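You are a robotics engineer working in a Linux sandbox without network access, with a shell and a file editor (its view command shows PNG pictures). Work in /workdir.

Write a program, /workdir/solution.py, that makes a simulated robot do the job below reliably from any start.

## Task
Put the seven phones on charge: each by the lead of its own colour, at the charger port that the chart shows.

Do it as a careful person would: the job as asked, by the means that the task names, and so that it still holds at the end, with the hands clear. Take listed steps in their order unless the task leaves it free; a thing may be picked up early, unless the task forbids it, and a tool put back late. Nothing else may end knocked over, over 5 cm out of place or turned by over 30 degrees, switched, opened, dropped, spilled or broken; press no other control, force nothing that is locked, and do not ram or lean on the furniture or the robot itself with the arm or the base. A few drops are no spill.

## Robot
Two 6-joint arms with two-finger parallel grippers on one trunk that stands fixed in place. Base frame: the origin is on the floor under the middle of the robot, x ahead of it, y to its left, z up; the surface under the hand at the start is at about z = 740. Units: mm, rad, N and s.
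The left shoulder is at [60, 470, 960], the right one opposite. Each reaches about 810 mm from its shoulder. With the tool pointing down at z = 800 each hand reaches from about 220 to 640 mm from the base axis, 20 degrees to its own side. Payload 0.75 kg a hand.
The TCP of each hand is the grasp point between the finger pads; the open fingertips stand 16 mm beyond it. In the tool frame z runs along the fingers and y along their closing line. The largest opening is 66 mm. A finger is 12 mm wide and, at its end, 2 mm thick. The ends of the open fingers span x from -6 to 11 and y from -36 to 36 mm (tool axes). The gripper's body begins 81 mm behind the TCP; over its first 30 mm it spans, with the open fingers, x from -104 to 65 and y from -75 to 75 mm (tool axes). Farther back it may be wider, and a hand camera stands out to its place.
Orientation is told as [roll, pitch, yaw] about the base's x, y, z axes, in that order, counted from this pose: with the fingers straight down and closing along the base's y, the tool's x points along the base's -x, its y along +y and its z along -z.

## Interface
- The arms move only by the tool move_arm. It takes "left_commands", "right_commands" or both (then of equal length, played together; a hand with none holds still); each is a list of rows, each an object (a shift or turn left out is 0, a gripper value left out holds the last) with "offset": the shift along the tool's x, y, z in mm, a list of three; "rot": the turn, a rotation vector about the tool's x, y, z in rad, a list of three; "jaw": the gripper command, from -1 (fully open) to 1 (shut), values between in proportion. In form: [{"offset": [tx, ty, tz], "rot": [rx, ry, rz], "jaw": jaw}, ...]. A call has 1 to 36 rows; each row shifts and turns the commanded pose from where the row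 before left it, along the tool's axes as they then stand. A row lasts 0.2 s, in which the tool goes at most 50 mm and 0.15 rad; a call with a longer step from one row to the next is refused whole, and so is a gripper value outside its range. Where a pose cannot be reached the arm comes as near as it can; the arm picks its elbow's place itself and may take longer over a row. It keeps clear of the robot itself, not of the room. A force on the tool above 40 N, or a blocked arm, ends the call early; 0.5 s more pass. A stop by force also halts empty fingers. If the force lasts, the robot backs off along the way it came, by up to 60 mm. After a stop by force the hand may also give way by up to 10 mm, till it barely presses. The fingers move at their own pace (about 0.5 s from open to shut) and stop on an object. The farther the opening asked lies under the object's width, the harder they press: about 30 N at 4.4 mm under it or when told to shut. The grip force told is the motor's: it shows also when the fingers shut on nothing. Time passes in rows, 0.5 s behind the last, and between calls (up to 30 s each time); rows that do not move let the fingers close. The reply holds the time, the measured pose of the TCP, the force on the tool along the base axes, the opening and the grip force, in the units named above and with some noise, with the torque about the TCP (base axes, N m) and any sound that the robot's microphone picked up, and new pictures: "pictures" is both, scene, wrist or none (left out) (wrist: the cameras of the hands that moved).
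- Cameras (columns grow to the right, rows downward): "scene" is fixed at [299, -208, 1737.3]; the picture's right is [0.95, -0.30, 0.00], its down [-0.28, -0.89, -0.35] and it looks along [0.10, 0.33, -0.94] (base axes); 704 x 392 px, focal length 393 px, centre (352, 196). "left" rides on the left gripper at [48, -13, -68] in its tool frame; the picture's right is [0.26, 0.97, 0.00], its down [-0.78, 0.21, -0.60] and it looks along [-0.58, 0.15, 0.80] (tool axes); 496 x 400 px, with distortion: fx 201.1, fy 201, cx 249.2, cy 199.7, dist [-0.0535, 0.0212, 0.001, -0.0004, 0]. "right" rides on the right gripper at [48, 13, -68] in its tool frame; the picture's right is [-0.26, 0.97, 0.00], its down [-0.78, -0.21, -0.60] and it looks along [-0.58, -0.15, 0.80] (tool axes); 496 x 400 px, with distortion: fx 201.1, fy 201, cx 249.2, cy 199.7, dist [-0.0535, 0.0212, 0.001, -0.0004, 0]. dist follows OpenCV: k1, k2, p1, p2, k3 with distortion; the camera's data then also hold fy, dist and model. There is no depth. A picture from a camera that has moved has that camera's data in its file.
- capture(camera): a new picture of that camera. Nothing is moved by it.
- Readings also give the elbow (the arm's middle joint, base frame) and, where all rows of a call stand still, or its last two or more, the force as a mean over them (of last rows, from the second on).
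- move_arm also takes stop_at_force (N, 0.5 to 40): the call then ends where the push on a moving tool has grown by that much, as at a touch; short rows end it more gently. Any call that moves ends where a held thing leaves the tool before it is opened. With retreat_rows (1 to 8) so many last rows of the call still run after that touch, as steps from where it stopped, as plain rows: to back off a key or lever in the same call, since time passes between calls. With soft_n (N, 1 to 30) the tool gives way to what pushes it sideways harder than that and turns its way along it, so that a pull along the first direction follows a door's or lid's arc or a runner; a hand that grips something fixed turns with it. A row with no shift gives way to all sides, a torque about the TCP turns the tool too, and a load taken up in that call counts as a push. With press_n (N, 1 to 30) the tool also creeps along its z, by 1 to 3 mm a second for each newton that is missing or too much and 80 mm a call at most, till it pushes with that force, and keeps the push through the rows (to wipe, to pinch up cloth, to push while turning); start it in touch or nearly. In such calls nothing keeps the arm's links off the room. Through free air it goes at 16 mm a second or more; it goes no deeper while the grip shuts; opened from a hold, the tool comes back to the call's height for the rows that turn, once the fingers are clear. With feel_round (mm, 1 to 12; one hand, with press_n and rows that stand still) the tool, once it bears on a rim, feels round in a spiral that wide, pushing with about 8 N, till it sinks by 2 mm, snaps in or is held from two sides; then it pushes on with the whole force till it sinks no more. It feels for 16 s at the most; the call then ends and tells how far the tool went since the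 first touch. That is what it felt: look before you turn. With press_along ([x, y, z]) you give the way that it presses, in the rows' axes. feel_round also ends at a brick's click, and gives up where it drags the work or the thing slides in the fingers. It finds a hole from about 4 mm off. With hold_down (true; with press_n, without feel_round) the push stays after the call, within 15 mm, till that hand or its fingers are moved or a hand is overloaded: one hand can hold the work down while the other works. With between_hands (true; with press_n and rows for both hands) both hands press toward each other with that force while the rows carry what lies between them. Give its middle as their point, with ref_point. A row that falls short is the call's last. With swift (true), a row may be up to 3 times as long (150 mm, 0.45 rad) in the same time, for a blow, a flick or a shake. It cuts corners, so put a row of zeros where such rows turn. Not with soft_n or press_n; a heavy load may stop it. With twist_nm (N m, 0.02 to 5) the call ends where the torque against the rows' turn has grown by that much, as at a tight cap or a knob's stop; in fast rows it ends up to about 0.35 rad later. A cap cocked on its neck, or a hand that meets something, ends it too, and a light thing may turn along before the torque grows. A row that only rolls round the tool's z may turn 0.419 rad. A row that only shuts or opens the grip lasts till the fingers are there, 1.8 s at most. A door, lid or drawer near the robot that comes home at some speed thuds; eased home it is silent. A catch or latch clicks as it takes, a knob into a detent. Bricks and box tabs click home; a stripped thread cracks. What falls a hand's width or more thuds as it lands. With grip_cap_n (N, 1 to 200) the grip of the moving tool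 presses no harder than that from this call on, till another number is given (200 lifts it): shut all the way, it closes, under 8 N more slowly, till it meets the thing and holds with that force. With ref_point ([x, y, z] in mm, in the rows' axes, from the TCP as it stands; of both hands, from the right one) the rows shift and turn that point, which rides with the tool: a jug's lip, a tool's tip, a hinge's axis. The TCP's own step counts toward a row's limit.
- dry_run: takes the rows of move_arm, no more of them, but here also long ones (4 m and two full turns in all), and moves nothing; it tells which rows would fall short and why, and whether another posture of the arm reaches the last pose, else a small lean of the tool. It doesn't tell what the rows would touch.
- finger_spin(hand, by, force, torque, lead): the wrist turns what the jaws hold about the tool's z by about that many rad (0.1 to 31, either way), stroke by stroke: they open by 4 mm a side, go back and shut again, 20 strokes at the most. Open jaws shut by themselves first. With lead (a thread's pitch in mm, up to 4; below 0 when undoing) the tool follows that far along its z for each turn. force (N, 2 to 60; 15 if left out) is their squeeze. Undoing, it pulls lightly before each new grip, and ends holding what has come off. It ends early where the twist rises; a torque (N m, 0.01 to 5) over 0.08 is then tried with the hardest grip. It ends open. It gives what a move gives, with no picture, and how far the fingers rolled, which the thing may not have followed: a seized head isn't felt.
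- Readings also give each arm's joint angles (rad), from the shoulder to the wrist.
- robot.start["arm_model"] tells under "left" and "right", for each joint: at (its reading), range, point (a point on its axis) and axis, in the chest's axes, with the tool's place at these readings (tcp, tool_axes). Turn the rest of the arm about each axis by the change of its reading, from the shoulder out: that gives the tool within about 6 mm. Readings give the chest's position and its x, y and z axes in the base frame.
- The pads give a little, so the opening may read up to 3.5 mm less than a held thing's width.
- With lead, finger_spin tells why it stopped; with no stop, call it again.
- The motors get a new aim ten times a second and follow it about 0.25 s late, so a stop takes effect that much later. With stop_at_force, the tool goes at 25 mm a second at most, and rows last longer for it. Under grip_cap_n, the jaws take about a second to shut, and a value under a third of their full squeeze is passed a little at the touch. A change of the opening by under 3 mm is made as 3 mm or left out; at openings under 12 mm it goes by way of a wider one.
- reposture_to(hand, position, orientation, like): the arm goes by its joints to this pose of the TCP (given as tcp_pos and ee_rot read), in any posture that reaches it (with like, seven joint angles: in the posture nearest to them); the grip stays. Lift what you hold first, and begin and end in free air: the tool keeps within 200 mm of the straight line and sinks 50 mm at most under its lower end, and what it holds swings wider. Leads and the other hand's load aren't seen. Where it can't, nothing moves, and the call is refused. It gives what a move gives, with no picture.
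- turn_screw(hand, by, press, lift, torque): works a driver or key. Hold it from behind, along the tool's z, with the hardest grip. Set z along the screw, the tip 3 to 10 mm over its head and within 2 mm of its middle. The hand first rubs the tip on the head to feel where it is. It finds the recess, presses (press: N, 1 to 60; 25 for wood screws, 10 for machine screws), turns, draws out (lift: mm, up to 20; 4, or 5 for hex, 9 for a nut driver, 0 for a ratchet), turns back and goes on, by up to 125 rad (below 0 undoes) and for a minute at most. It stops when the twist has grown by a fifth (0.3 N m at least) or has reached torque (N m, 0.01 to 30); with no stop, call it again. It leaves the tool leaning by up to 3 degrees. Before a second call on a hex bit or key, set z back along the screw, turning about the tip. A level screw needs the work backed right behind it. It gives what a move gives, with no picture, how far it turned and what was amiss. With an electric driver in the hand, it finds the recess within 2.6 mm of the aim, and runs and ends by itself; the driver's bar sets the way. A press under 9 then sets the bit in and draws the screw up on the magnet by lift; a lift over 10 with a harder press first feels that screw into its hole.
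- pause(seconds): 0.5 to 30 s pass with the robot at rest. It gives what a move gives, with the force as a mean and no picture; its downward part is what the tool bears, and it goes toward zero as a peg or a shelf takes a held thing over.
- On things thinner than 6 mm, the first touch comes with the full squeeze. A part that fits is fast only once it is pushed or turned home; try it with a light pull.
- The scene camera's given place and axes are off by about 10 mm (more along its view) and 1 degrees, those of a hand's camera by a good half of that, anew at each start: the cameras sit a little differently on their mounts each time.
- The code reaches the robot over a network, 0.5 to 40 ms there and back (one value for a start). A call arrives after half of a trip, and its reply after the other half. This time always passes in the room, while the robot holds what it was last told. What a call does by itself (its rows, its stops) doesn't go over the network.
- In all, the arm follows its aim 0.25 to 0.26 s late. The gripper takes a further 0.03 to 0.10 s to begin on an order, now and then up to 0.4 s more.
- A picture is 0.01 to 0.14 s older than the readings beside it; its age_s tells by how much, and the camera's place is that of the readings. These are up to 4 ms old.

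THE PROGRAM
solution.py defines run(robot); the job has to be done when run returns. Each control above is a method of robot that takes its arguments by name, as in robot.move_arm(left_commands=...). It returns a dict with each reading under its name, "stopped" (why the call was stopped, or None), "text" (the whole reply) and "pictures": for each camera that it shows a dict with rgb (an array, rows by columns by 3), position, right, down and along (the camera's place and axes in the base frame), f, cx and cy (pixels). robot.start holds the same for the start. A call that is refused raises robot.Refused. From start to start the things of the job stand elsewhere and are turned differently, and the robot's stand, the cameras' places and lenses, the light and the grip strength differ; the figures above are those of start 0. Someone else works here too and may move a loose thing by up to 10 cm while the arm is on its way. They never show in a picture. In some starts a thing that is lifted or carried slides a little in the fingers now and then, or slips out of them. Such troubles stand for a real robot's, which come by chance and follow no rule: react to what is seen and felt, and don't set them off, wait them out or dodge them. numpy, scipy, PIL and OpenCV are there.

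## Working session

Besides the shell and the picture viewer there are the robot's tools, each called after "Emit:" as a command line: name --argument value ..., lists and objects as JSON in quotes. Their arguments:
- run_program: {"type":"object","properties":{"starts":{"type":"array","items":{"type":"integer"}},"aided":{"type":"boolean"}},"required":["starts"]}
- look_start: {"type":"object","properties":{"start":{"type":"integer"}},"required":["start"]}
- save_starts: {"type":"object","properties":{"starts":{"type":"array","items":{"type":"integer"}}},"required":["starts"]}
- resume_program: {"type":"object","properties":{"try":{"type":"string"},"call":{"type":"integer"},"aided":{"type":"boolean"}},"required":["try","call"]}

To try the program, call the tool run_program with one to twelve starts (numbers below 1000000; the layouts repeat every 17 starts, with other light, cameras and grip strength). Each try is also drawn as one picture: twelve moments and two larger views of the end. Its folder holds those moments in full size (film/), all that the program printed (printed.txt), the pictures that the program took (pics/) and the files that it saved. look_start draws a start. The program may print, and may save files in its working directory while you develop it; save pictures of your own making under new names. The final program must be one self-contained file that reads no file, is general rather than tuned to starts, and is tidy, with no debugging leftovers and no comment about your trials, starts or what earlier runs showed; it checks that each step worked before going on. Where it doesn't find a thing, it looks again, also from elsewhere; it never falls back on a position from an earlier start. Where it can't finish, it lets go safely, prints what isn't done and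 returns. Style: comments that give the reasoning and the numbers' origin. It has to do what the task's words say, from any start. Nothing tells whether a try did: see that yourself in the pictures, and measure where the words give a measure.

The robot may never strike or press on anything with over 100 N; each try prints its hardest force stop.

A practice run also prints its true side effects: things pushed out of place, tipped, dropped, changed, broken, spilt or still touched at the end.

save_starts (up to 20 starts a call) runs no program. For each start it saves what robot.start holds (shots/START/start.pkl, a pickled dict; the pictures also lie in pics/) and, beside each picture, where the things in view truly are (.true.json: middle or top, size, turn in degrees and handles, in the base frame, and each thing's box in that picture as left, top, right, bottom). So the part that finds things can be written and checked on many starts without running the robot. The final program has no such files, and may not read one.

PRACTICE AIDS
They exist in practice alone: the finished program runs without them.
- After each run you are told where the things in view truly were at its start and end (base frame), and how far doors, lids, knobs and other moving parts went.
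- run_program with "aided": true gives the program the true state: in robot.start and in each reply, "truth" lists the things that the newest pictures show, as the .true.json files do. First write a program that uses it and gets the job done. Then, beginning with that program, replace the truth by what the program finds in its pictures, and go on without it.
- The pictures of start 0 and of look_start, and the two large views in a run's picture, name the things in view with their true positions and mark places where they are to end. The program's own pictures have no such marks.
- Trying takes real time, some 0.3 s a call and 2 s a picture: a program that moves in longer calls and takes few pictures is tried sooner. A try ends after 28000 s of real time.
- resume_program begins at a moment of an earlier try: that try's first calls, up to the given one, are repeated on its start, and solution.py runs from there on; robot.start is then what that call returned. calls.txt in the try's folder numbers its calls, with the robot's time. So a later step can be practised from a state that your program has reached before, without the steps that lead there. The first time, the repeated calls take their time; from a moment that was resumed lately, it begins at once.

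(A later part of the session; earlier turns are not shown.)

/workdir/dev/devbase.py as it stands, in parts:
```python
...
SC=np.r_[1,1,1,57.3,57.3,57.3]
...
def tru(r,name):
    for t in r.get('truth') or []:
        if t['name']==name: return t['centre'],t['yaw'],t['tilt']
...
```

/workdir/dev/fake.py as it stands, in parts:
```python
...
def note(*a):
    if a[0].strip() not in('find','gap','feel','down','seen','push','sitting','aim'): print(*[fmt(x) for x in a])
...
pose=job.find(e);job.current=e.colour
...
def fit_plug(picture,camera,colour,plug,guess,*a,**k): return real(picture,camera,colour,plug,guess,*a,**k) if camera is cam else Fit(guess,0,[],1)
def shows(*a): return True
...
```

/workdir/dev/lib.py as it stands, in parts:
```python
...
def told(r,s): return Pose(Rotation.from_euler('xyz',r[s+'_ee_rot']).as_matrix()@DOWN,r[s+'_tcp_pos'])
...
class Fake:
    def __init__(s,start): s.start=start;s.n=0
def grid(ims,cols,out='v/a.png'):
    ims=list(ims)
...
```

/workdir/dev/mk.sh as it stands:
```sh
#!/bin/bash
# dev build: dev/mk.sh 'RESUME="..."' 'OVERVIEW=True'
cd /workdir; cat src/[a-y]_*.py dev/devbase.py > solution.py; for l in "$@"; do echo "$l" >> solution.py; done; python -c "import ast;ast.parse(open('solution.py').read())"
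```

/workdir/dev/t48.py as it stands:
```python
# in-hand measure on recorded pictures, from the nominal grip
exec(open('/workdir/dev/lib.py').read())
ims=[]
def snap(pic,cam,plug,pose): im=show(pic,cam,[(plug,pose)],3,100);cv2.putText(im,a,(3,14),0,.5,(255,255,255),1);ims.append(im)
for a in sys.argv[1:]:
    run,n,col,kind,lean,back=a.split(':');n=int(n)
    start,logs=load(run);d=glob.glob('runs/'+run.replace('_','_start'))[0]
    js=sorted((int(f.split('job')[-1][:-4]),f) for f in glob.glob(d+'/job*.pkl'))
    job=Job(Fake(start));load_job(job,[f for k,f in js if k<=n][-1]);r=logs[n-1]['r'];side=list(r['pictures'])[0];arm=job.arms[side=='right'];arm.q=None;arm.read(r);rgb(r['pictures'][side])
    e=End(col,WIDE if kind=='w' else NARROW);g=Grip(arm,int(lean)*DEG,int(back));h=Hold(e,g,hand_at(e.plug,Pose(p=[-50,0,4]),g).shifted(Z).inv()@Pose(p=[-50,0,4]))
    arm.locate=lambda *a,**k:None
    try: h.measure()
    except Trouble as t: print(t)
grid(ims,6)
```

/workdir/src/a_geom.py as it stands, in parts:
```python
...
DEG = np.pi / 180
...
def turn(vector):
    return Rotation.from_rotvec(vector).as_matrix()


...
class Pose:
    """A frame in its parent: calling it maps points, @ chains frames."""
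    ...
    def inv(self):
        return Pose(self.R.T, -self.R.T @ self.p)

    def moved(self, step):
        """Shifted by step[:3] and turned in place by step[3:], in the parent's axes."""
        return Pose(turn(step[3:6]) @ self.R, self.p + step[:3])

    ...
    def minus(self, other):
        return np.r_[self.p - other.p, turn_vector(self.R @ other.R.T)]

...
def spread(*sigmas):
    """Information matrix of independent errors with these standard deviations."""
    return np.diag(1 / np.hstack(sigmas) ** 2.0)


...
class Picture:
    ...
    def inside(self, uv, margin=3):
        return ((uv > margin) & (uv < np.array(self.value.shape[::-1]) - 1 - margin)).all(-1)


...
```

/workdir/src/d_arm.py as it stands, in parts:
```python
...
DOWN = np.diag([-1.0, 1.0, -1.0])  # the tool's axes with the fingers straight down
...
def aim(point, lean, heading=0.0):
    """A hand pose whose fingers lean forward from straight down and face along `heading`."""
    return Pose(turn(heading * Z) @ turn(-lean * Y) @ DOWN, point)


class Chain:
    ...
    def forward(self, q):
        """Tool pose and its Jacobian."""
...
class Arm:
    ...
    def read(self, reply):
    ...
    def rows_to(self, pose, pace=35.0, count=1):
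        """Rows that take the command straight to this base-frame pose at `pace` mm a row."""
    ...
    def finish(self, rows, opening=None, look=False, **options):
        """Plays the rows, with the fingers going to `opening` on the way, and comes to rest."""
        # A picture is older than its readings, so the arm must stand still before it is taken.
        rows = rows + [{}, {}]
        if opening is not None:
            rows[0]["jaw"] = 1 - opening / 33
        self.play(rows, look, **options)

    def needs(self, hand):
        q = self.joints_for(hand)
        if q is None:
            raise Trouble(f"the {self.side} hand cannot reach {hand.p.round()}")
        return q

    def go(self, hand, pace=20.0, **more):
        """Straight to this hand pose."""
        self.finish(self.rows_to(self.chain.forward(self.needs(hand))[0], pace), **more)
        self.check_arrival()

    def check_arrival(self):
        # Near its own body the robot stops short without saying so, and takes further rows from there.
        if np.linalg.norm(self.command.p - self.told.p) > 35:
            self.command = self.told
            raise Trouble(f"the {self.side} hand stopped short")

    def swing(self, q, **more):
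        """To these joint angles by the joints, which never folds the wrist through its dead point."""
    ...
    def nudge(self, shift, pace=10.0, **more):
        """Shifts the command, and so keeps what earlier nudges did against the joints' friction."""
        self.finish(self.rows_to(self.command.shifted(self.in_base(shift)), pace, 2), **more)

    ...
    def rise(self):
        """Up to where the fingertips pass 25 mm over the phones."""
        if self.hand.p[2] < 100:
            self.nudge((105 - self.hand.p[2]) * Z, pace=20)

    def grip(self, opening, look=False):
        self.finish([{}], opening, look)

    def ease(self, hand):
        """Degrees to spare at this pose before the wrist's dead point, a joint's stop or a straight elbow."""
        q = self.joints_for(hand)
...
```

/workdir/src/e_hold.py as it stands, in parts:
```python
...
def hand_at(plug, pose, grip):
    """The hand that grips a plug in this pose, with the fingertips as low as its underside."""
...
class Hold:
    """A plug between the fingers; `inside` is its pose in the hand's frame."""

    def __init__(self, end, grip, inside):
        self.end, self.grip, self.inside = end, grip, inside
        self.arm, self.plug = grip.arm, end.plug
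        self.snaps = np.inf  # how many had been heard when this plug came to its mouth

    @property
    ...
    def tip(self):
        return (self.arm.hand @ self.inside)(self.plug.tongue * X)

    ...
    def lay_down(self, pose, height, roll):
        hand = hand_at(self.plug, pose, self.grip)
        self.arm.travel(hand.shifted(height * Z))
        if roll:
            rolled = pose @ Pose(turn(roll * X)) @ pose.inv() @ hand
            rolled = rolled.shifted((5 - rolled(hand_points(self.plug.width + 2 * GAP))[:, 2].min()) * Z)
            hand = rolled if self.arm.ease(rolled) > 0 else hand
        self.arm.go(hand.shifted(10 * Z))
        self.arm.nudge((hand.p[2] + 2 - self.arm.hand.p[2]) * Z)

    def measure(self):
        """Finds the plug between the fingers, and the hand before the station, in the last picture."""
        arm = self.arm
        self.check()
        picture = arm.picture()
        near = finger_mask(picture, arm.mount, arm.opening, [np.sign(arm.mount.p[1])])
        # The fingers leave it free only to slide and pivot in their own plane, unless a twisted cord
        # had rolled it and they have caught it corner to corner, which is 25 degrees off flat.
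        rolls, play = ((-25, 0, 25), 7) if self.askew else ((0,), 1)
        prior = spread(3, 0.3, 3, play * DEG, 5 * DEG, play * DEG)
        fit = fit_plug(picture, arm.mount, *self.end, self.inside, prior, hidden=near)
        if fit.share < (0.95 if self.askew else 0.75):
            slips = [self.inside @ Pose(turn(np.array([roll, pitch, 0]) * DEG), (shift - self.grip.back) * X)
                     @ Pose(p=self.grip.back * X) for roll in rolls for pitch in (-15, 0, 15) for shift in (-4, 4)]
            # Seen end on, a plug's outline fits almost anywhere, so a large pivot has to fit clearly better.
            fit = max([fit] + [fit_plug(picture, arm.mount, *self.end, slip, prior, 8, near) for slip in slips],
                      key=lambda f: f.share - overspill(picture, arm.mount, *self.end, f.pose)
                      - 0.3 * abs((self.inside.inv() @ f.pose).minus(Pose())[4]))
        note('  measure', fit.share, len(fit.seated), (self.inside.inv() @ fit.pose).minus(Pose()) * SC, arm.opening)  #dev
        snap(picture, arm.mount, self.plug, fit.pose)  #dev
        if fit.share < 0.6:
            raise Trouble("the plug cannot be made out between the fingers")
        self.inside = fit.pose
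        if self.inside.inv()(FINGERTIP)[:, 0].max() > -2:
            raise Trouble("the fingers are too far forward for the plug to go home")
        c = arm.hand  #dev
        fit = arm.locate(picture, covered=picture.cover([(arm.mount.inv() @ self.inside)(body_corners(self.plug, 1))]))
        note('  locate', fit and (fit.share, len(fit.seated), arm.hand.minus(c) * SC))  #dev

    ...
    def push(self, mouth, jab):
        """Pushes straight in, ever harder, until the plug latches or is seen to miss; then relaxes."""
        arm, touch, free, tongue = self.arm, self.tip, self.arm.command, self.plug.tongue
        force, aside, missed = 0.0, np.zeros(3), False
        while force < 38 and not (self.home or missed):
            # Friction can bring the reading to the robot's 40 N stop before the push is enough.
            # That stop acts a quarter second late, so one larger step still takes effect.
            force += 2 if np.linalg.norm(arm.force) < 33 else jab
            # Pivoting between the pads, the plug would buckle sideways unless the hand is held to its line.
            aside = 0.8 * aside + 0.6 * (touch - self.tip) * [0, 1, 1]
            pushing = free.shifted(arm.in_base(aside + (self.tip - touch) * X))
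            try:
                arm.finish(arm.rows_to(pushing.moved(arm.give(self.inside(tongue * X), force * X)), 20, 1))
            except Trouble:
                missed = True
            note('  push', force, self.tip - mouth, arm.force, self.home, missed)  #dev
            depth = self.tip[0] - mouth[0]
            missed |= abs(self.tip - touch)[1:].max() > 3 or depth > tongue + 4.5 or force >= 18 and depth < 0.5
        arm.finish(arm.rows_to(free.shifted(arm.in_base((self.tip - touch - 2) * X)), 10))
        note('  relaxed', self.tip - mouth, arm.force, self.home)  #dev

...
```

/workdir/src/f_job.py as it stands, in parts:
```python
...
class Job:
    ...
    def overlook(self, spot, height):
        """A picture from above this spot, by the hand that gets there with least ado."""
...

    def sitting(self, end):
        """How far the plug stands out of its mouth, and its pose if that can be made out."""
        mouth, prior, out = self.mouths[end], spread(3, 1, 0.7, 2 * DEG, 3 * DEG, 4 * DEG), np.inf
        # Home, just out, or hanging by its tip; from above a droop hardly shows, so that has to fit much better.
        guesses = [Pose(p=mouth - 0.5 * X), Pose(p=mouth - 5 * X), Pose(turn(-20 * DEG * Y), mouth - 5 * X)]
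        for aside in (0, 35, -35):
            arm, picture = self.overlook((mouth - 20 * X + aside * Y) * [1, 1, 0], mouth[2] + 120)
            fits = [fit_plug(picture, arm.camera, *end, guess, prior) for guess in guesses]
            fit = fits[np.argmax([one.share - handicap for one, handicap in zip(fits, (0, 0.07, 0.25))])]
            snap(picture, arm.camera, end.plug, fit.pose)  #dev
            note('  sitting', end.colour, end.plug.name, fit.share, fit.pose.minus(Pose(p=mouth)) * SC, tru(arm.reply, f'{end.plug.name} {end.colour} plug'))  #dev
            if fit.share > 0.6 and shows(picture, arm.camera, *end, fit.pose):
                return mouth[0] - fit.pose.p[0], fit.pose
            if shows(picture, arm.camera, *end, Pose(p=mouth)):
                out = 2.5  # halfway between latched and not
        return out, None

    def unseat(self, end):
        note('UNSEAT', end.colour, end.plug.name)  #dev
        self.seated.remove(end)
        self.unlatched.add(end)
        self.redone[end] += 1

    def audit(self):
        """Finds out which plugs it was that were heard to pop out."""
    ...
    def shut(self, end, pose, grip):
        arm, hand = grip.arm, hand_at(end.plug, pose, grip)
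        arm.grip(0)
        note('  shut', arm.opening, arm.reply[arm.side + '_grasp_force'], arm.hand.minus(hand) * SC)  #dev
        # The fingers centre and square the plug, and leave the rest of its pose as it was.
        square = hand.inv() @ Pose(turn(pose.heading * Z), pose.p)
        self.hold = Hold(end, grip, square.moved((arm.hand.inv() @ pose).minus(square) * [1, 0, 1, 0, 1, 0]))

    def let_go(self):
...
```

```bash
cd /workdir && python - <<'E'
def sub(p,a,b):
    s=open(p).read();assert s.count(a)==1,(p,a,s.count(a));open(p,'w').write(s.replace(a,b))
# --- arm
p='src/d_arm.py'
sub(p,'''        """Straight to this hand pose."""
        self.finish(self.rows_to(self.chain.forward(self.needs(hand))[0], pace), **more)
        self.check_arrival()
''','''        """Straight to this hand pose."""
        q = self.needs(hand)
        if abs(q - self.q)[3] > 1.2:  # so near its dead point the wrist cannot keep up with a straight line
            return self.swing(q, **more)
        self.finish(self.rows_to(self.chain.forward(q)[0], pace), **more)
        self.check_arrival()
''')
sub(p,'''        if np.linalg.norm(self.command.p - self.told.p) > 35:
''','''        # Sag and friction alone make up to 20 mm and 0.05 rad.
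        short = self.command.minus(self.told)
        if np.linalg.norm(short[:3]) > 35 or np.linalg.norm(short[3:]) > 0.2:
''')
sub(p,'''            self.nudge((105 - self.hand.p[2]) * Z, pace=20)
''','''            self.nudge((105 - self.hand.p[2]) * Z, pace=20)
        # Rows are only steps, so after a stop the robot's command may differ from the one kept here.
        with suppress(self.robot.Refused):
            self.read(self.robot.reposture_to(
                hand=self.side, position=self.command.p.tolist(), like=self.reply[f"{self.side}_joint angles"],
                orientation=Rotation.from_matrix(self.command.R @ DOWN).as_euler("xyz").tolist()))
''')
# --- hold
p='src/e_hold.py'
sub(p,'''    def __init__(self, end, grip, inside):
        self.end, self.grip, self.inside = end, grip, inside
        self.arm, self.plug = grip.arm, end.plug
        self.snaps = np.inf  # how many had been heard when this plug came to its mouth
''','''    def __init__(self, end, grip, pose):
        self.end, self.grip, self.inside = end, grip, grip.arm.hand.inv() @ pose
        self.arm, self.plug = grip.arm, end.plug
        self.snaps = np.inf  # how many had been heard when this plug came to its mouth
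        self.square()

    def square(self):
        """The fingers centre and square a plug, and leave the rest of its pose as it was."""
        square = aim([0, 0, 0], self.grip.lean).inv()
        self.inside = square.moved(self.inside.minus(square) * [1, 0, 1, 0, 1, 0])
''')
sub(p,'''            hand = rolled if self.arm.ease(rolled) > 0 else hand
''','''            if self.arm.ease(rolled) > 0 and abs(self.arm.needs(rolled) - self.arm.q).max() < 1.2:
                hand = rolled
''')
sub(p,'''        rolls, play = ((-25, 0, 25), 7) if self.askew else ((0,), 1)
''','''        rolls, play = ((-25, 0, 25), 7) if self.askew else ((0,), 1)
        if not self.askew:
            self.square()  # a push may have set it flat
''')
sub(p,'''        force, aside, missed = 0.0, np.zeros(3), False
        while force < 38 and not (self.home or missed):
            # Friction can bring the reading to the robot's 40 N stop before the push is enough.
            # That stop acts a quarter second late, so one larger step still takes effect.
            force += 2 if np.linalg.norm(arm.force) < 33 else jab
''','''        force, aside, missed, bottomed = 0.0, np.zeros(3), False, False
        while force < 38 and not (bottomed or missed):
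            # The latch takes a millimetre early, where the plug can still swing; one more step ends that.
            bottomed, near_stop = self.home, np.linalg.norm(arm.force) > 33
            if bottomed and near_stop:
                break
            # Friction can bring the reading to the robot's 40 N stop before the push is enough.
            # That stop acts a quarter second late, so one larger step still takes effect.
            force += jab if near_stop else 4 if bottomed else 2
''')
# --- job
p='src/f_job.py'
sub(p,'''        arm, hand = grip.arm, hand_at(end.plug, pose, grip)
        arm.grip(0)
        note('  shut', arm.opening, arm.reply[arm.side + '_grasp_force'], arm.hand.minus(hand) * SC)  #dev
        # The fingers centre and square the plug, and leave the rest of its pose as it was.
        square = hand.inv() @ Pose(turn(pose.heading * Z), pose.p)
        self.hold = Hold(end, grip, square.moved((arm.hand.inv() @ pose).minus(square) * [1, 0, 1, 0, 1, 0]))
''','''        grip.arm.grip(0)
        note('  shut', grip.arm.opening, grip.arm.reply[grip.arm.side + '_grasp_force'], grip.arm.hand.minus(hand_at(end.plug, pose, grip)) * SC)  #dev
        self.hold = Hold(end, grip, pose)
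''')
s=open(p).read()
a=s.index('    def sitting(self, end):');b=s.index('    def unseat(self, end):')
s=s[:a]+'''    def sitting(self, end):
        """How far the plug stands out of its mouth, and its pose if that can be made out."""
        mouth, prior, found, out = self.mouths[end], spread(3, 1, 0.7, 2 * DEG, 3 * DEG, 4 * DEG), [], np.inf
        # Home, just out, swung aside, or hanging by its tip. From above a droop hardly shows, so
        # that guess has to fit much better than the others.
        guesses = [(0, Pose(p=mouth - 0.5 * X)), (0.07, Pose(p=mouth - 5 * X)),
                   (0.25, Pose(turn(-20 * DEG * Y), mouth - 5 * X))]
        guesses += [(0.15, Pose(turn(side * 20 * DEG * Z), mouth - 3 * X - side * Y)) for side in (-1, 1)]
        for aside in (0, 35, -35):
            arm, picture = self.overlook((mouth - 20 * X + aside * Y) * [1, 1, 0], mouth[2] + 120)
            fits = [fit_plug(picture, arm.camera, *end, guess, prior) for _, guess in guesses]
            fit = fits[np.argmax([one.share - handicap for one, (handicap, _) in zip(fits, guesses)])]
            snap(picture, arm.camera, end.plug, fit.pose)  #dev
            note('  sitting', end.colour, end.plug.name, fit.share, fit.pose.minus(Pose(p=mouth)) * SC, tru(arm.reply, f'{end.plug.name} {end.colour} plug'))  #dev
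            if fit.share > 0.6 and shows(picture, arm.camera, *end, fit.pose):
                found.append((mouth[0] - fit.pose.p[0], fit.pose))
                # That a plug is out takes a second view, since pulling at a latched one does harm.
                if found[0][0] < 3.2 or len(found) > 1:
                    break
            if fits[0].share > 0.35 and shows(picture, arm.camera, *end, Pose(p=mouth)):
                out = 2.5  # under cords; halfway between latched and not
        return min(found, key=lambda finding: finding[0], default=(out, None))

'''+s[b:]
open(p,'w').write(s)
E
head -32 src/a_geom.py; sed -i 's/h=Hold(e,g,hand_at(e.plug,Pose(p=\[-50,0,4\]),g).shifted(Z).inv()@Pose(p=\[-50,0,4\]))/h=Hold(e,g,arm.hand@hand_at(e.plug,Pose(p=[-50,0,4]),g).shifted(Z).inv()@Pose(p=[-50,0,4]))/' dev/t48.py; cat dev/fake.py; sed -n 33,75p src/a_geom.py
```

```text
from collections import Counter, namedtuple
from itertools import combinations, permutations

import cv2
import numpy as np
from scipy.spatial.transform import Rotation

X, Y, Z = np.eye(3)
DEG = np.pi / 180


# ---------------------------------------------------------------- geometry

def turn(vector):
    return Rotation.from_rotvec(vector).as_matrix()


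def turn_vector(matrix):
    return Rotation.from_matrix(matrix).as_rotvec()


def unit(v):
    return v / np.maximum(np.linalg.norm(v, axis=-1, keepdims=True), 1e-9)


class Pose:
    """A frame in its parent: calling it maps points, @ chains frames."""

    def __init__(self, R=np.eye(3), p=(0, 0, 0)):
        self.R, self.p = np.array(R, float), np.array(p, float)

    def __matmul__(self, other):
# smoke test: runs the handling code against an ideal arm with canned pictures
exec(open('/workdir/dev/lib.py').read())
os.makedirs('/tmp/smoke',exist_ok=True)
run,call=sys.argv[1].split(':');start,logs=load(run);d=glob.glob('/workdir/runs/'+run.replace('_','_start'))[0]
js=sorted((int(f.split('job')[-1][:-4]),f) for f in glob.glob(d+'/job*.pkl'));n,f=[j for j in js if j[0]>=int(call)][0]
job=Job(Fake(start));load_job(job,f);l=next(l for l in logs[n:] if l['r']['pictures']);side=list(l['r']['pictures'])[0];arm=job.arms[side=='right'];arm.q=None;arm.read(l['r']);rgb(l['r']['pictures'][side]);p=arm.picture()
os.chdir('/tmp/smoke');cam=arm.camera
def note(*a):
    if a[0].strip() not in('find','gap','feel','down','seen','push','sitting','aim'): print(*[fmt(x) for x in a])
uv, shown = table_view(p, cam, TABLE, steep=0.6)
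for colour, cover in job.leads.items(): cover[shown] = sample(lead_likeness(p, colour), uv[shown]) > 0
class A: camera=cam;reply={}
job.overlook=lambda *a:(A,p)
e=End(sys.argv[2],WIDE if sys.argv[3]=='wide' else NARROW)
for a in job.arms:
    def play(rows,look,a=a,**o):
        a.told=a.command;q=a.chain.solve(a.command,a.q);a.q=a.q if q is None else q
        for r in rows:
            if 'jaw' in r: a.opening=max(33*(1-r['jaw']),e.plug.width-.6)
        if job.hold and np.isfinite(job.hold.snaps) and job.hold.tip[0]>job.mouths[e][0]+5 and not job.hold.home: a.snaps+=1
    a.play=play;a.picture=lambda:p;a.locate=lambda *a,**k:None
pose=job.find(e);job.current=e.colour
real=fit_plug
def fit_plug(picture,camera,colour,plug,guess,*a,**k): return real(picture,camera,colour,plug,guess,*a,**k) if camera is cam else Fit(guess,0,[],1)
def shows(*a): return True
def snap(*a): pass
for name,f in dict(drag=lambda:job.drag(e,pose),lost=lambda:job.drag(e),shift=lambda:job.shift(e,pose),clear=lambda:job.clear(e),c1=lambda:job.connect(e),c2=lambda:job.connect(e),review=job.review,
      rec=lambda:(job.pick(e,pose,job.direct_grip(e,pose)),job.hold.lift(job.columns),job.recover()),aud=lambda:(setattr(arm,'pops',1),job.audit()),plug=lambda:job.plug_in(e.colour)).items():
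    t=time.time();print('---',name);job.seen[e]=pose;job.attempt(f);print('%.1f s'%(time.time()-t),len(job.seated))
        return Pose(self.R @ other.R, self(other.p))

    def __call__(self, points):
        return np.asarray(points, float) @ self.R.T + self.p

    def inv(self):
        return Pose(self.R.T, -self.R.T @ self.p)

    def moved(self, step):
        """Shifted by step[:3] and turned in place by step[3:], in the parent's axes."""
        return Pose(turn(step[3:6]) @ self.R, self.p + step[:3])

    def shifted(self, shift):
        return Pose(self.R, self.p + shift)

    def minus(self, other):
        return np.r_[self.p - other.p, turn_vector(self.R @ other.R.T)]

    @property
    def heading(self):
        """Where the frame's y axis says that it faces, as an angle from the parent's x."""
        return np.arctan2(-self.R[0, 1], self.R[1, 1])


def slopes(function, size):
    """Jacobian of function(step) at step = 0."""
    zero = function(np.zeros(size))
    return np.stack([(function(1e-5 * e) - zero) / 1e-5 for e in np.eye(size)], -1)


def spread(*sigmas):
    """Information matrix of independent errors with these standard deviations."""
    return np.diag(1 / np.hstack(sigmas) ** 2.0)


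# ---------------------------------------------------------------- pictures

class Picture:
    def __init__(self, data):
        self.rgb = data["rgb"].astype(np.float32)
        # The strongest channel tells any colour from black, whatever its hue.
        self.value = self.rgb.max(2)
        self.focal = np.array([data["f"], data.get("fy", data["f"])])
```

```bash
cd /workdir && sed -i 's/^from itertools import combinations, permutations/from contextlib import suppress\nfrom itertools import combinations, permutations/' src/a_geom.py && python - <<'E'
s=open('dev/lib.py').read()
s=s.replace("""    def __init__(s,start): s.start=start;s.n=0
""","""    class Refused(Exception): pass
    def __init__(s,start): s.start=start;s.n=0
    def reposture_to(s,**k): raise s.Refused()
""",1);open('dev/lib.py','w').write(s)
E
python dev/fake.py 021_7:245 green narrow 2>&1 | grep -E "^---|BUG|TROUBLE| s [0-9]|Error" | tr '\n' ' '; python - <<'E'
import cv2,glob,numpy as np
ims=[]
for s in range(17):
    d=[x for r in ('025','024') for x in glob.glob(f'runs/{r}_start{s}')][0];f=sorted(glob.glob(d+'/mos/*.png'))[0]
    im=cv2.imread(f)[60:,40:860];cv2.putText(im,str(s),(3,30),0,1,(255,255,255),2);ims.append(cv2.resize(im,None,fx=.8,fy=.8,interpolation=cv2.INTER_AREA))
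ims.append(np.zeros_like(ims[0]))
cv2.imwrite('v/a.png',np.vstack([np.hstack(ims[i:i+3]) for i in range(0,18,3)]))
E
for s in 0 1 4 5 7 9 10 11 12 13 15 16; do echo -n "$s: "; grep -m1 " order " runs/025_start$s/notes.txt | cut -c1-200; done; for s in 2 3 6 8 14; do echo -n "$s: "; grep -m1 " order " runs/024_start$s/notes.txt | cut -c1-200; done
```

```text
--- drag 1.7 s 5 --- lost 2.6 s 5 --- shift 0.3 s 5 --- clear 0.1 s 5 --- c1 1.8 s 5 --- c2 1.8 s 5 --- review 1.2 s 2 --- rec 0.2 s 2 --- aud 0.0 s 2 --- plug 0.4 s 3 0: #29 order green blue yellow red white purple orange 9.95 [('gy', 1.3), ('bp', 3.7), ('bo', 3.3), ('rw', 1.4)]
1: #29 order purple green blue yellow red white orange 11.56 [('pg', 4.4), ('pb', 2.9), ('gy', 0.8), ('rw', 2.9)]
4: #28 order green purple blue yellow red white orange 10.12 [('gp', 1.6), ('gy', 2.7), ('pb', 3.0), ('yr', 2.2)]
5: #29 order blue purple red white green yellow orange 14.26 [('bp', 1.5), ('bg', 1.5), ('pg', 3.0), ('py', 1.8), ('rw', 3.1), ('gy', 3.0)]
7: #29 order red white purple green blue yellow orange 7.59 [('rw', 3.0), ('pb', 3.6), ('gy', 0.7)]
9: #35 order purple green blue yellow red white orange 8.40 [('pg', 2.2), ('pb', 3.4), ('py', 0.6), ('gy', 1.7)]
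10: #35 order green blue yellow red white purple orange 5.10 [('gy', 1.5), ('bp', 3.0)]
11: #28 order purple green blue yellow red white orange 5.80 [('pb', 3.0), ('gy', 1.5), ('yr', 0.7)]
12: #28 order white purple yellow red green blue orange 7.47 [('pb', 3.0), ('yg', 3.8)]
13: #39 order white red green purple blue yellow orange 15.55 [('wr', 4.9), ('ry', 1.1), ('gp', 1.2), ('gy', 2.0), ('pb', 3.0), ('bo', 3.3)]
15: #29 order red white purple green yellow blue orange 10.04 [('pg', 0.8), ('pb', 1.5), ('gy', 6.5), ('bo', 0.7)]
16: #29 order red white green purple blue yellow orange 5.63 [('rw', 0.9), ('pb', 3.0), ('bo', 1.5)]
2: #44 order green purple blue red white yellow orange 9.07 [('gy', 3.6), ('pb', 3.0), ('rw', 1.9)]
3: #28 order purple green blue yellow red white orange 3.49 [('gy', 2.9)]
6: #29 order red white green purple blue yellow orange 9.75 [('ry', 4.7), ('gy', 1.8), ('po', 1.5), ('bo', 1.7)]
8: #29 order green purple yellow red white blue orange 10.11 [('gy', 4.7), ('pb', 3.0), ('rw', 1.5)]
14: #29 order blue yellow green red white purple orange 7.67 [('bp', 5.2), ('yg', 1.9)]
```

View /workdir/v/a.png

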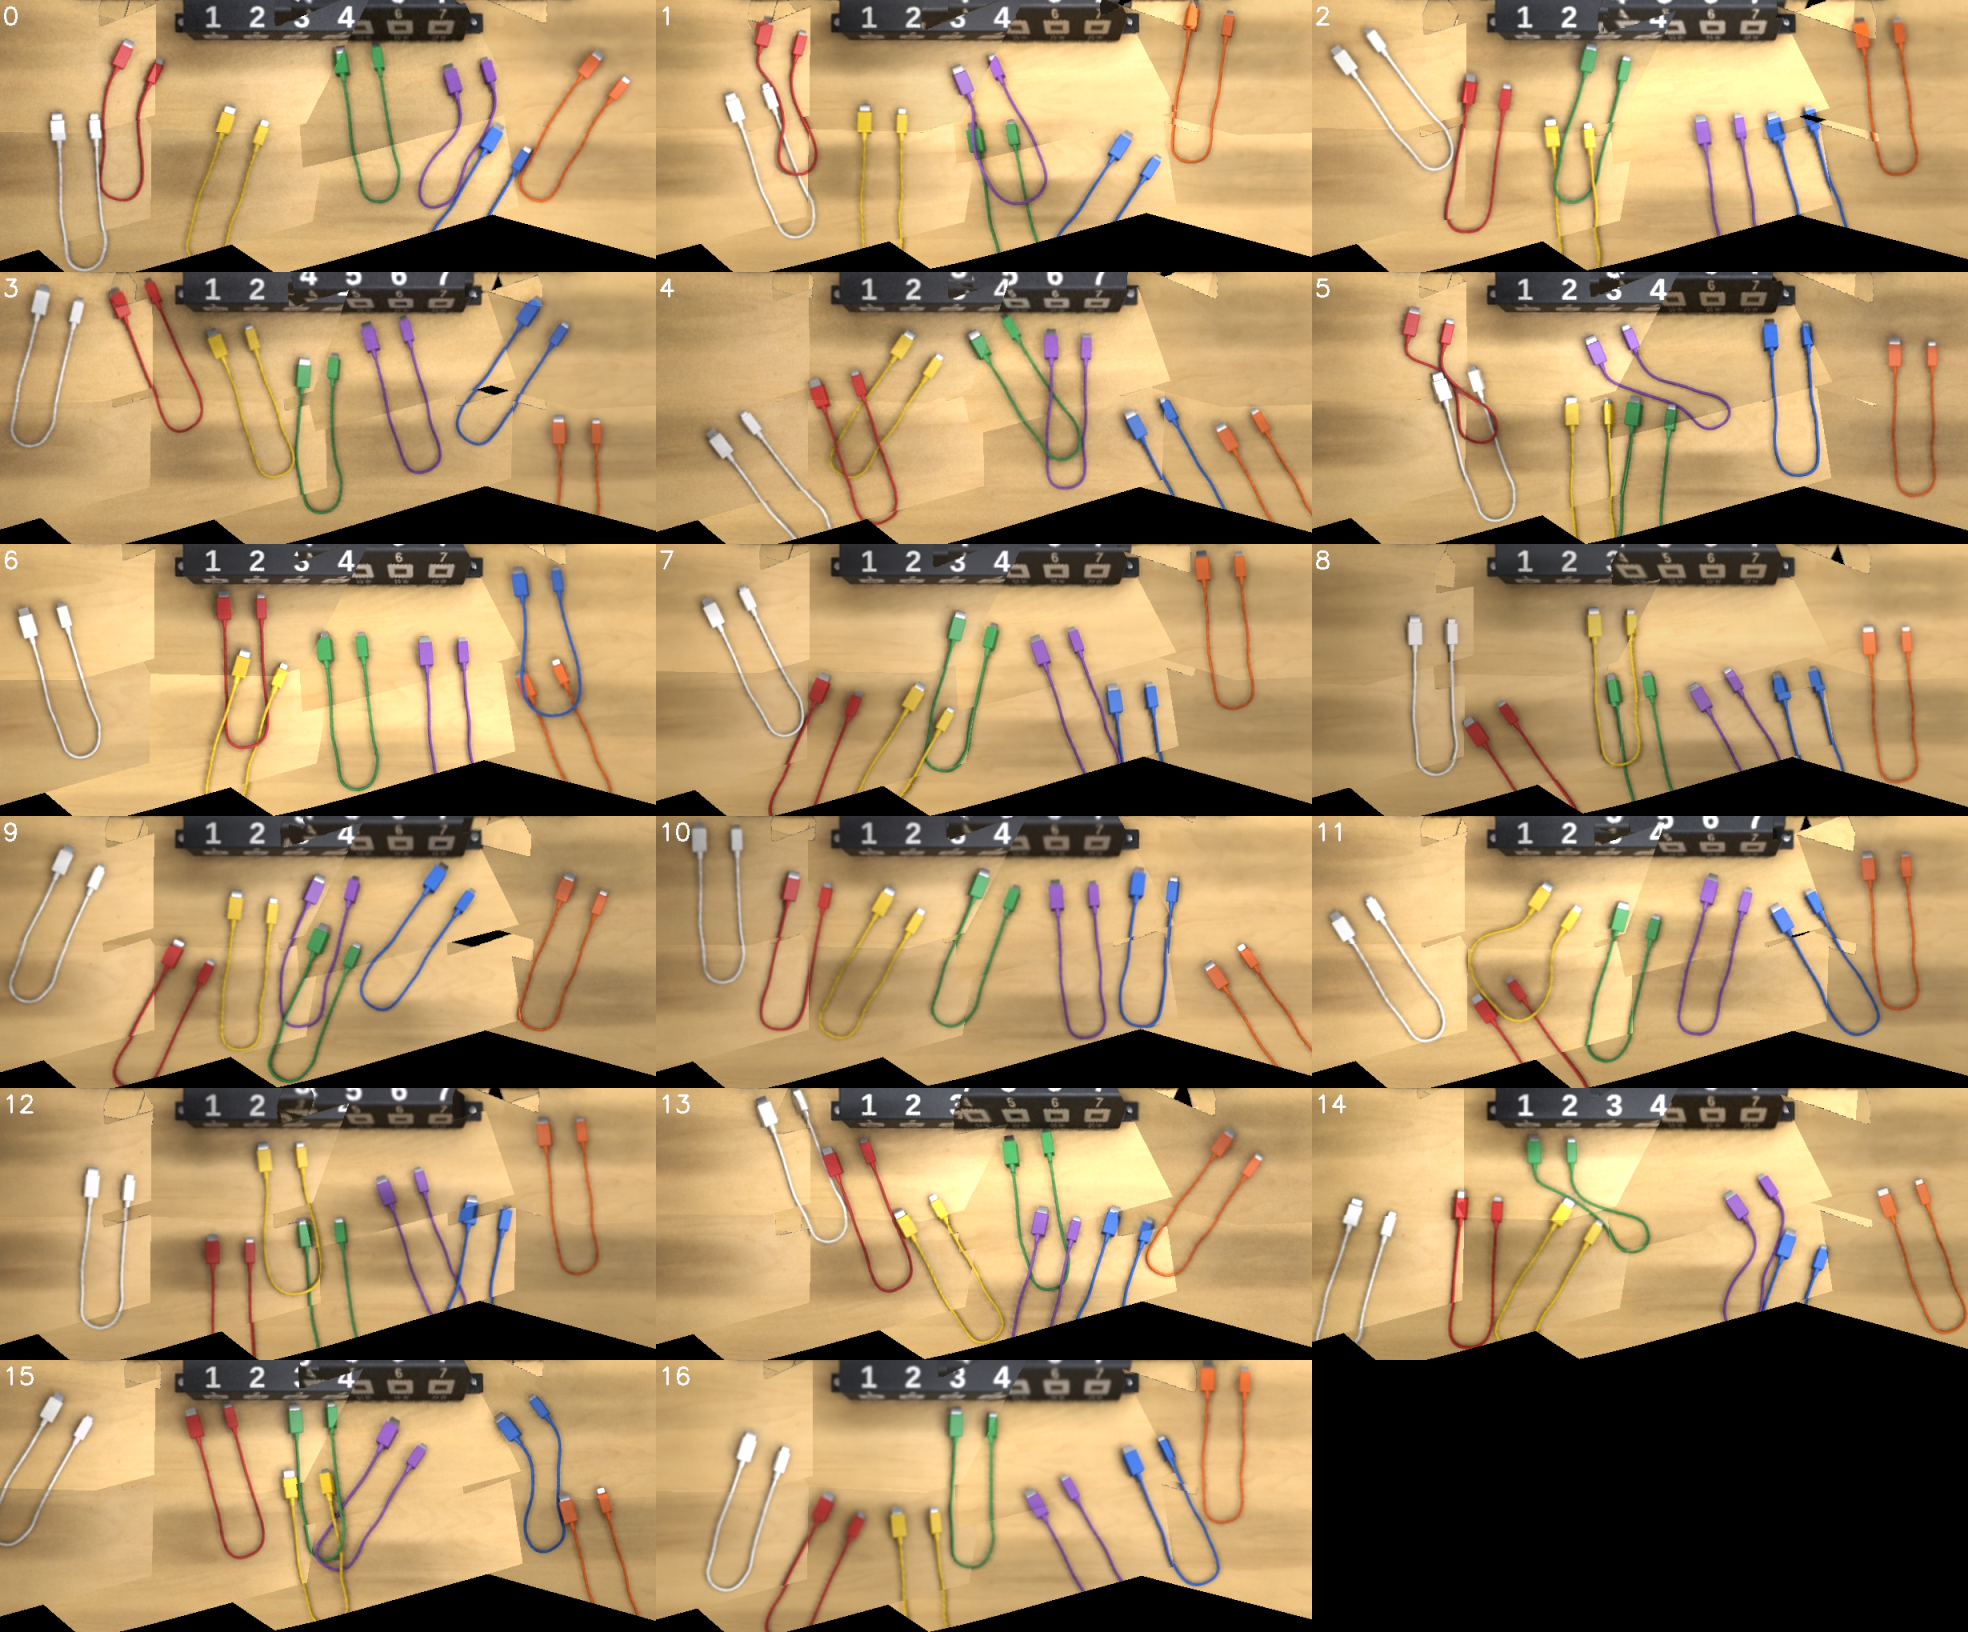

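```bash
cd /workdir && dev/mk.sh CAP=2200 && du -sh runs && df -h /workdir | tail -1
```

```text
6.0G	runs
/dev/vda        252G  7.8G   74G  10% /
```

Emit:
run_program --starts '[30,47,64,32,49,21,38,22,19,23,25,31]' --aided true

```text
start 30: the program ran to its end; ended at 2590 s after 1287 calls; force stops 3, the hardest at 40 N; side effects: none; picture: runs/027_start30/film.png
truly, at the start (base frame, mm): red lead middle [375.0, 221.0, 742.0]; wide red plug middle [468.0, 280.0, 744.0], turned -70.0 degrees; narrow red plug middle [482.0, 236.0, 744.0], turned -70.0 degrees; white lead middle [438.0, 304.0, 742.0]; wide white plug middle [530.0, 364.0, 744.0], turned -68.0 degrees; narrow white plug middle [545.0, 320.0, 744.0], turned -68.0 degrees; green lead middle [381.0, 18.0, 742.0]; wide green plug middle [481.0, 56.0, 744.0], turned -84.0 degrees; narrow green plug middle [492.0, 11.0, 744.0], turned -81.0 degrees; yellow lead middle [308.0, 117.0, 742.0]; wide yellow plug middle [391.0, 189.0, 744.0], turned -61.0 degrees; narrow yellow plug middle [412.0, 148.0, 744.0], turned -61.0 degrees; blue lead middle [287.0, -60.0, 742.0]; wide blue plug middle [394.0, -69.0, 744.0], turned -107.0 degrees; narrow blue plug middle [383.0, -113.0, 744.0], turned -109.0 degrees; purple lead middle [285.0, 23.0, 744.0]
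truly, at the end (base frame, mm): red lead middle [445.0, 274.0, 769.0]; wide red plug middle [500.0, 182.0, 760.0], turned -91.0 degrees; narrow red plug middle [550.0, 342.0, 796.0], turned -90.0 degrees; white lead middle [430.0, 244.0, 768.0]; wide white plug middle [500.0, 228.0, 760.0], turned -90.0 degrees; narrow white plug middle [550.0, 258.0, 795.0], turned 90.0 degrees; green lead middle [481.0, 59.0, 774.0]; wide green plug middle [500.0, 44.0, 760.0], turned -91.0 degrees; narrow green plug middle [549.0, 172.0, 795.0], turned -82.0 degrees; yellow lead middle [430.0, 85.0, 761.0]; wide yellow plug middle [500.0, 136.0, 760.0], turned -90.0 degrees; narrow yellow plug middle [550.0, 90.0, 795.0], turned -90.0 degrees; blue lead middle [428.0, 24.0, 763.0]; wide blue plug middle [500.0, 90.0, 760.0], turned -89.0 degrees; narrow blue plug middle [550.0, 6.0, 796.0], turned -89.0 degrees; purple lead middle [457.0, -5.0, 795.0]
The narrow blue plug: the fingers are too far forward for the plug to go home.
The narrow blue plug: the fingers shut on something else than the plug alone.
The narrow blue plug: neither it nor its cord lies where a hand can take it.
stopped in row 9 (left hand): the arm was blocked; the commanded pose is now the measured one.
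The narrow purple plug: the plug is not to be seen.
The narrow purple plug: neither it nor its cord lies where a hand can take it.
The narrow purple plug: neither it nor its cord lies where a hand can take it.
The narrow purple plug: the plug is not to be seen.
The narrow purple plug: neither it nor its cord lies where a hand can take it.
The narrow purple plug: the plug is not to be seen.
The narrow purple plug: neither it nor its cord lies where a hand can take it.
The narrow purple plug: the plug is not to be seen.
The narrow purple plug: neither it nor its cord lies where a hand can take it.
The narrow purple plug: the plug is not to be seen.
The narrow purple plug: neither it nor its cord lies where a hand can take it.
The narrow purple plug: the plug is not to be seen.
The narrow purple plug: neither it nor its cord lies where a hand can take it.
The narrow purple plug: the plug is not to be seen.
The narrow purple plug: the plug is not to be seen.
The narrow purple plug: neither it nor its cord lies where a hand can take it.
The narrow purple plug: neither it nor its cord lies where a hand can take it.
The narrow purple plug: the plug is not to be seen.
The narrow purple plug: neither it nor its cord lies where a hand can take it.
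The narrow purple plug: neither it nor its cord lies where a hand can take it.
The narrow purple plug: the plug is not where it was seen.
The narrow purple plug: the plug is not where it was seen.
The narrow purple plug: neither it nor its cord lies where a hand can take it.
The narrow purple plug: neither it nor its cord lies where a hand can take it.
The narrow purple plug: neither it nor its cord lies where a hand can take it.
The narrow purple plug: neither it nor its cord lies where a hand can take it.
The narrow purple plug: neither it nor its cord lies where a hand can take it.
The narrow purple plug: neither it nor its cord lies where a hand can take it.
Not plugged in: the narrow purple plug.

start 47: the program ran to its end; ended at 1704 s after 941 calls; force stops 5, the hardest at 40 N; side effects: none; picture: runs/027_start47/film.png
truly, at the start (base frame, mm): red lead middle [375.0, 221.0, 742.0]; wide red plug middle [468.0, 280.0, 744.0], turned -70.0 degrees; narrow red plug middle [482.0, 236.0, 744.0], turned -70.0 degrees; white lead middle [438.0, 304.0, 742.0]; wide white plug middle [530.0, 364.0, 744.0], turned -68.0 degrees; narrow white plug middle [545.0, 320.0, 744.0], turned -68.0 degrees; green lead middle [381.0, 18.0, 742.0]; wide green plug middle [481.0, 56.0, 744.0], turned -84.0 degrees; narrow green plug middle [492.0, 11.0, 744.0], turned -81.0 degrees; yellow lead middle [308.0, 117.0, 742.0]; wide yellow plug middle [391.0, 189.0, 744.0], turned -61.0 degrees; narrow yellow plug middle [412.0, 148.0, 744.0], turned -61.0 degrees; blue lead middle [287.0, -60.0, 742.0]; wide blue plug middle [394.0, -69.0, 744.0], turned -107.0 degrees; narrow blue plug middle [383.0, -113.0, 744.0], turned -109.0 degrees;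 purple lead middle [285.0, 23.0, 744.0]
truly, at the end (base frame, mm): red lead middle [454.0, 277.0, 770.0]; wide red plug middle [500.0, 182.0, 760.0], turned -90.0 degrees; narrow red plug middle [550.0, 342.0, 796.0], turned -90.0 degrees; white lead middle [439.0, 284.0, 764.0]; wide white plug middle [500.0, 228.0, 760.0], turned -90.0 degrees; narrow white plug middle [550.0, 258.0, 795.0], turned 90.0 degrees; green lead middle [463.0, 81.0, 771.0]; wide green plug middle [500.0, 44.0, 759.0], turned -92.0 degrees; narrow green plug middle [550.0, 174.0, 795.0], turned -88.0 degrees; yellow lead middle [425.0, 94.0, 765.0]; wide yellow plug middle [500.0, 136.0, 760.0], turned -90.0 degrees; narrow yellow plug middle [550.0, 90.0, 795.0], turned -90.0 degrees; blue lead middle [437.0, 24.0, 756.0]; wide blue plug middle [500.0, 90.0, 760.0], turned -89.0 degrees; narrow blue plug middle [550.0, 6.0, 796.0], turned -90.0 degrees; purple lead middle [468.0, -25.0, 761.0]
The narrow blue plug: stopped in row 5 (left hand): the force on the tool passed its limit at 40 N (the readings are from after the stop); the commanded pose is now the measured one.
The narrow blue plug: stopped in row 4 (left hand): the force on the tool passed its limit at 40 N (the readings are from after the stop); the commanded pose is now the measured one.
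The narrow blue plug: stopped in row 5 (left hand): the force on the tool passed its limit at 40 N (the readings are from after the stop); the commanded pose is now the measured one.
The wide purple plug: the fingers shut on something else than the plug alone.
All seven phones are on charge.

start 64: the program ran to its end; ended at 2542 s after 1225 calls; force stops 2, the hardest at 40 N; side effects: ms stage was pushed out of place; picture: runs/027_start64/film.png
truly, at the start (base frame, mm): red lead middle [376.0, 221.0, 742.0]; wide red plug middle [468.0, 280.0, 744.0], turned -70.0 degrees; narrow red plug middle [482.0, 236.0, 744.0], turned -70.0 degrees; white lead middle [438.0, 304.0, 742.0]; wide white plug middle [531.0, 364.0, 744.0], turned -68.0 degrees; narrow white plug middle [546.0, 320.0, 744.0], turned -68.0 degrees; green lead middle [381.0, 18.0, 742.0]; wide green plug middle [481.0, 56.0, 744.0], turned -84.0 degrees; narrow green plug middle [492.0, 11.0, 744.0], turned -82.0 degrees; yellow lead middle [308.0, 117.0, 742.0]; wide yellow plug middle [392.0, 189.0, 744.0], turned -61.0 degrees; narrow yellow plug middle [412.0, 148.0, 744.0], turned -61.0 degrees; blue lead middle [287.0, -60.0, 742.0]; wide blue plug middle [394.0, -69.0, 744.0], turned -107.0 degrees; narrow blue plug middle [383.0, -113.0, 744.0], turned -109.0 degrees; purple lead middle [285.0, 23.0, 744.0]
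truly, at the end (base frame, mm): red lead middle [444.0, 276.0, 769.0]; wide red plug middle [500.0, 182.0, 760.0], turned -91.0 degrees; narrow red plug middle [550.0, 342.0, 796.0], turned -90.0 degrees; white lead middle [437.0, 280.0, 768.0]; wide white plug middle [501.0, 228.0, 760.0], turned -90.0 degrees; narrow white plug middle [550.0, 258.0, 795.0], turned 90.0 degrees; green lead middle [473.0, 62.0, 768.0]; wide green plug middle [499.0, 45.0, 760.0], turned -93.0 degrees; narrow green plug middle [549.0, 172.0, 795.0], turned -82.0 degrees; yellow lead middle [430.0, 84.0, 763.0]; wide yellow plug middle [500.0, 136.0, 760.0], turned -90.0 degrees; narrow yellow plug middle [550.0, 90.0, 795.0], turned -90.0 degrees; blue lead middle [430.0, 19.0, 761.0]; wide blue plug middle [500.0, 90.0, 760.0], turned -90.0 degrees; narrow blue plug middle [550.0, 6.0, 795.0], turned -91.0 degrees; purple lead middle [476.0, -14.0, 808.0]
The wide white plug: the fingers are too far forward for the plug to go home.
The wide purple plug: stopped in row 13 (left hand): the force on the tool changed by as much as was asked; the commanded pose now lies on the row's line, as far along as the tool got.
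The wide purple plug: the right hand cannot reach [ -42. -133.   27.].
The wide purple plug: the fingers are 7.9 mm apart, which is not the plug's width.
The wide purple plug: the fingers are 7.9 mm apart, which is not the plug's width.
The wide blue plug: the fingers shut on something else than the plug alone.
The wide blue plug: the fingers shut on something else than the plug alone.
The wide purple plug: the plug is not to be seen.
The wide purple plug: neither it nor its cord lies where a hand can take it.
The wide purple plug: the plug is not to be seen.
The wide purple plug: neither it nor its cord lies where a hand can take it.
The wide purple plug: the plug is not to be seen.
The wide purple plug: neither it nor its cord lies where a hand can take it.
The wide purple plug: the plug is not to be seen.
The wide purple plug: the plug is not to be seen.
The wide purple plug: neither it nor its cord lies where a hand can take it.
The wide purple plug: the plug is not to be seen.
The wide purple plug: neither it nor its cord lies where a hand can take it.
The wide purple plug: the plug is not to be seen.
The wide purple plug: neither it nor its cord lies where a hand can take it.
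The wide purple plug: the plug is not to be seen.
The wide purple plug: the plug is not to be seen.
The wide purple plug: neither it nor its cord lies where a hand can take it.
The wide purple plug: the plug is not to be seen.
The wide purple plug: neither it nor its cord lies where a hand can take it.
The wide purple plug: the plug is not to be seen.
The wide purple plug: neither it nor its cord lies where a hand can take it.
The wide purple plug: the plug is not to be seen.
Not plugged in: the wide purple plug.

start 32: the program ran to its end; ended at 1997 s after 1112 calls; force stops 17, the hardest at 40 N; side effects: none; picture: runs/027_start32/film.png
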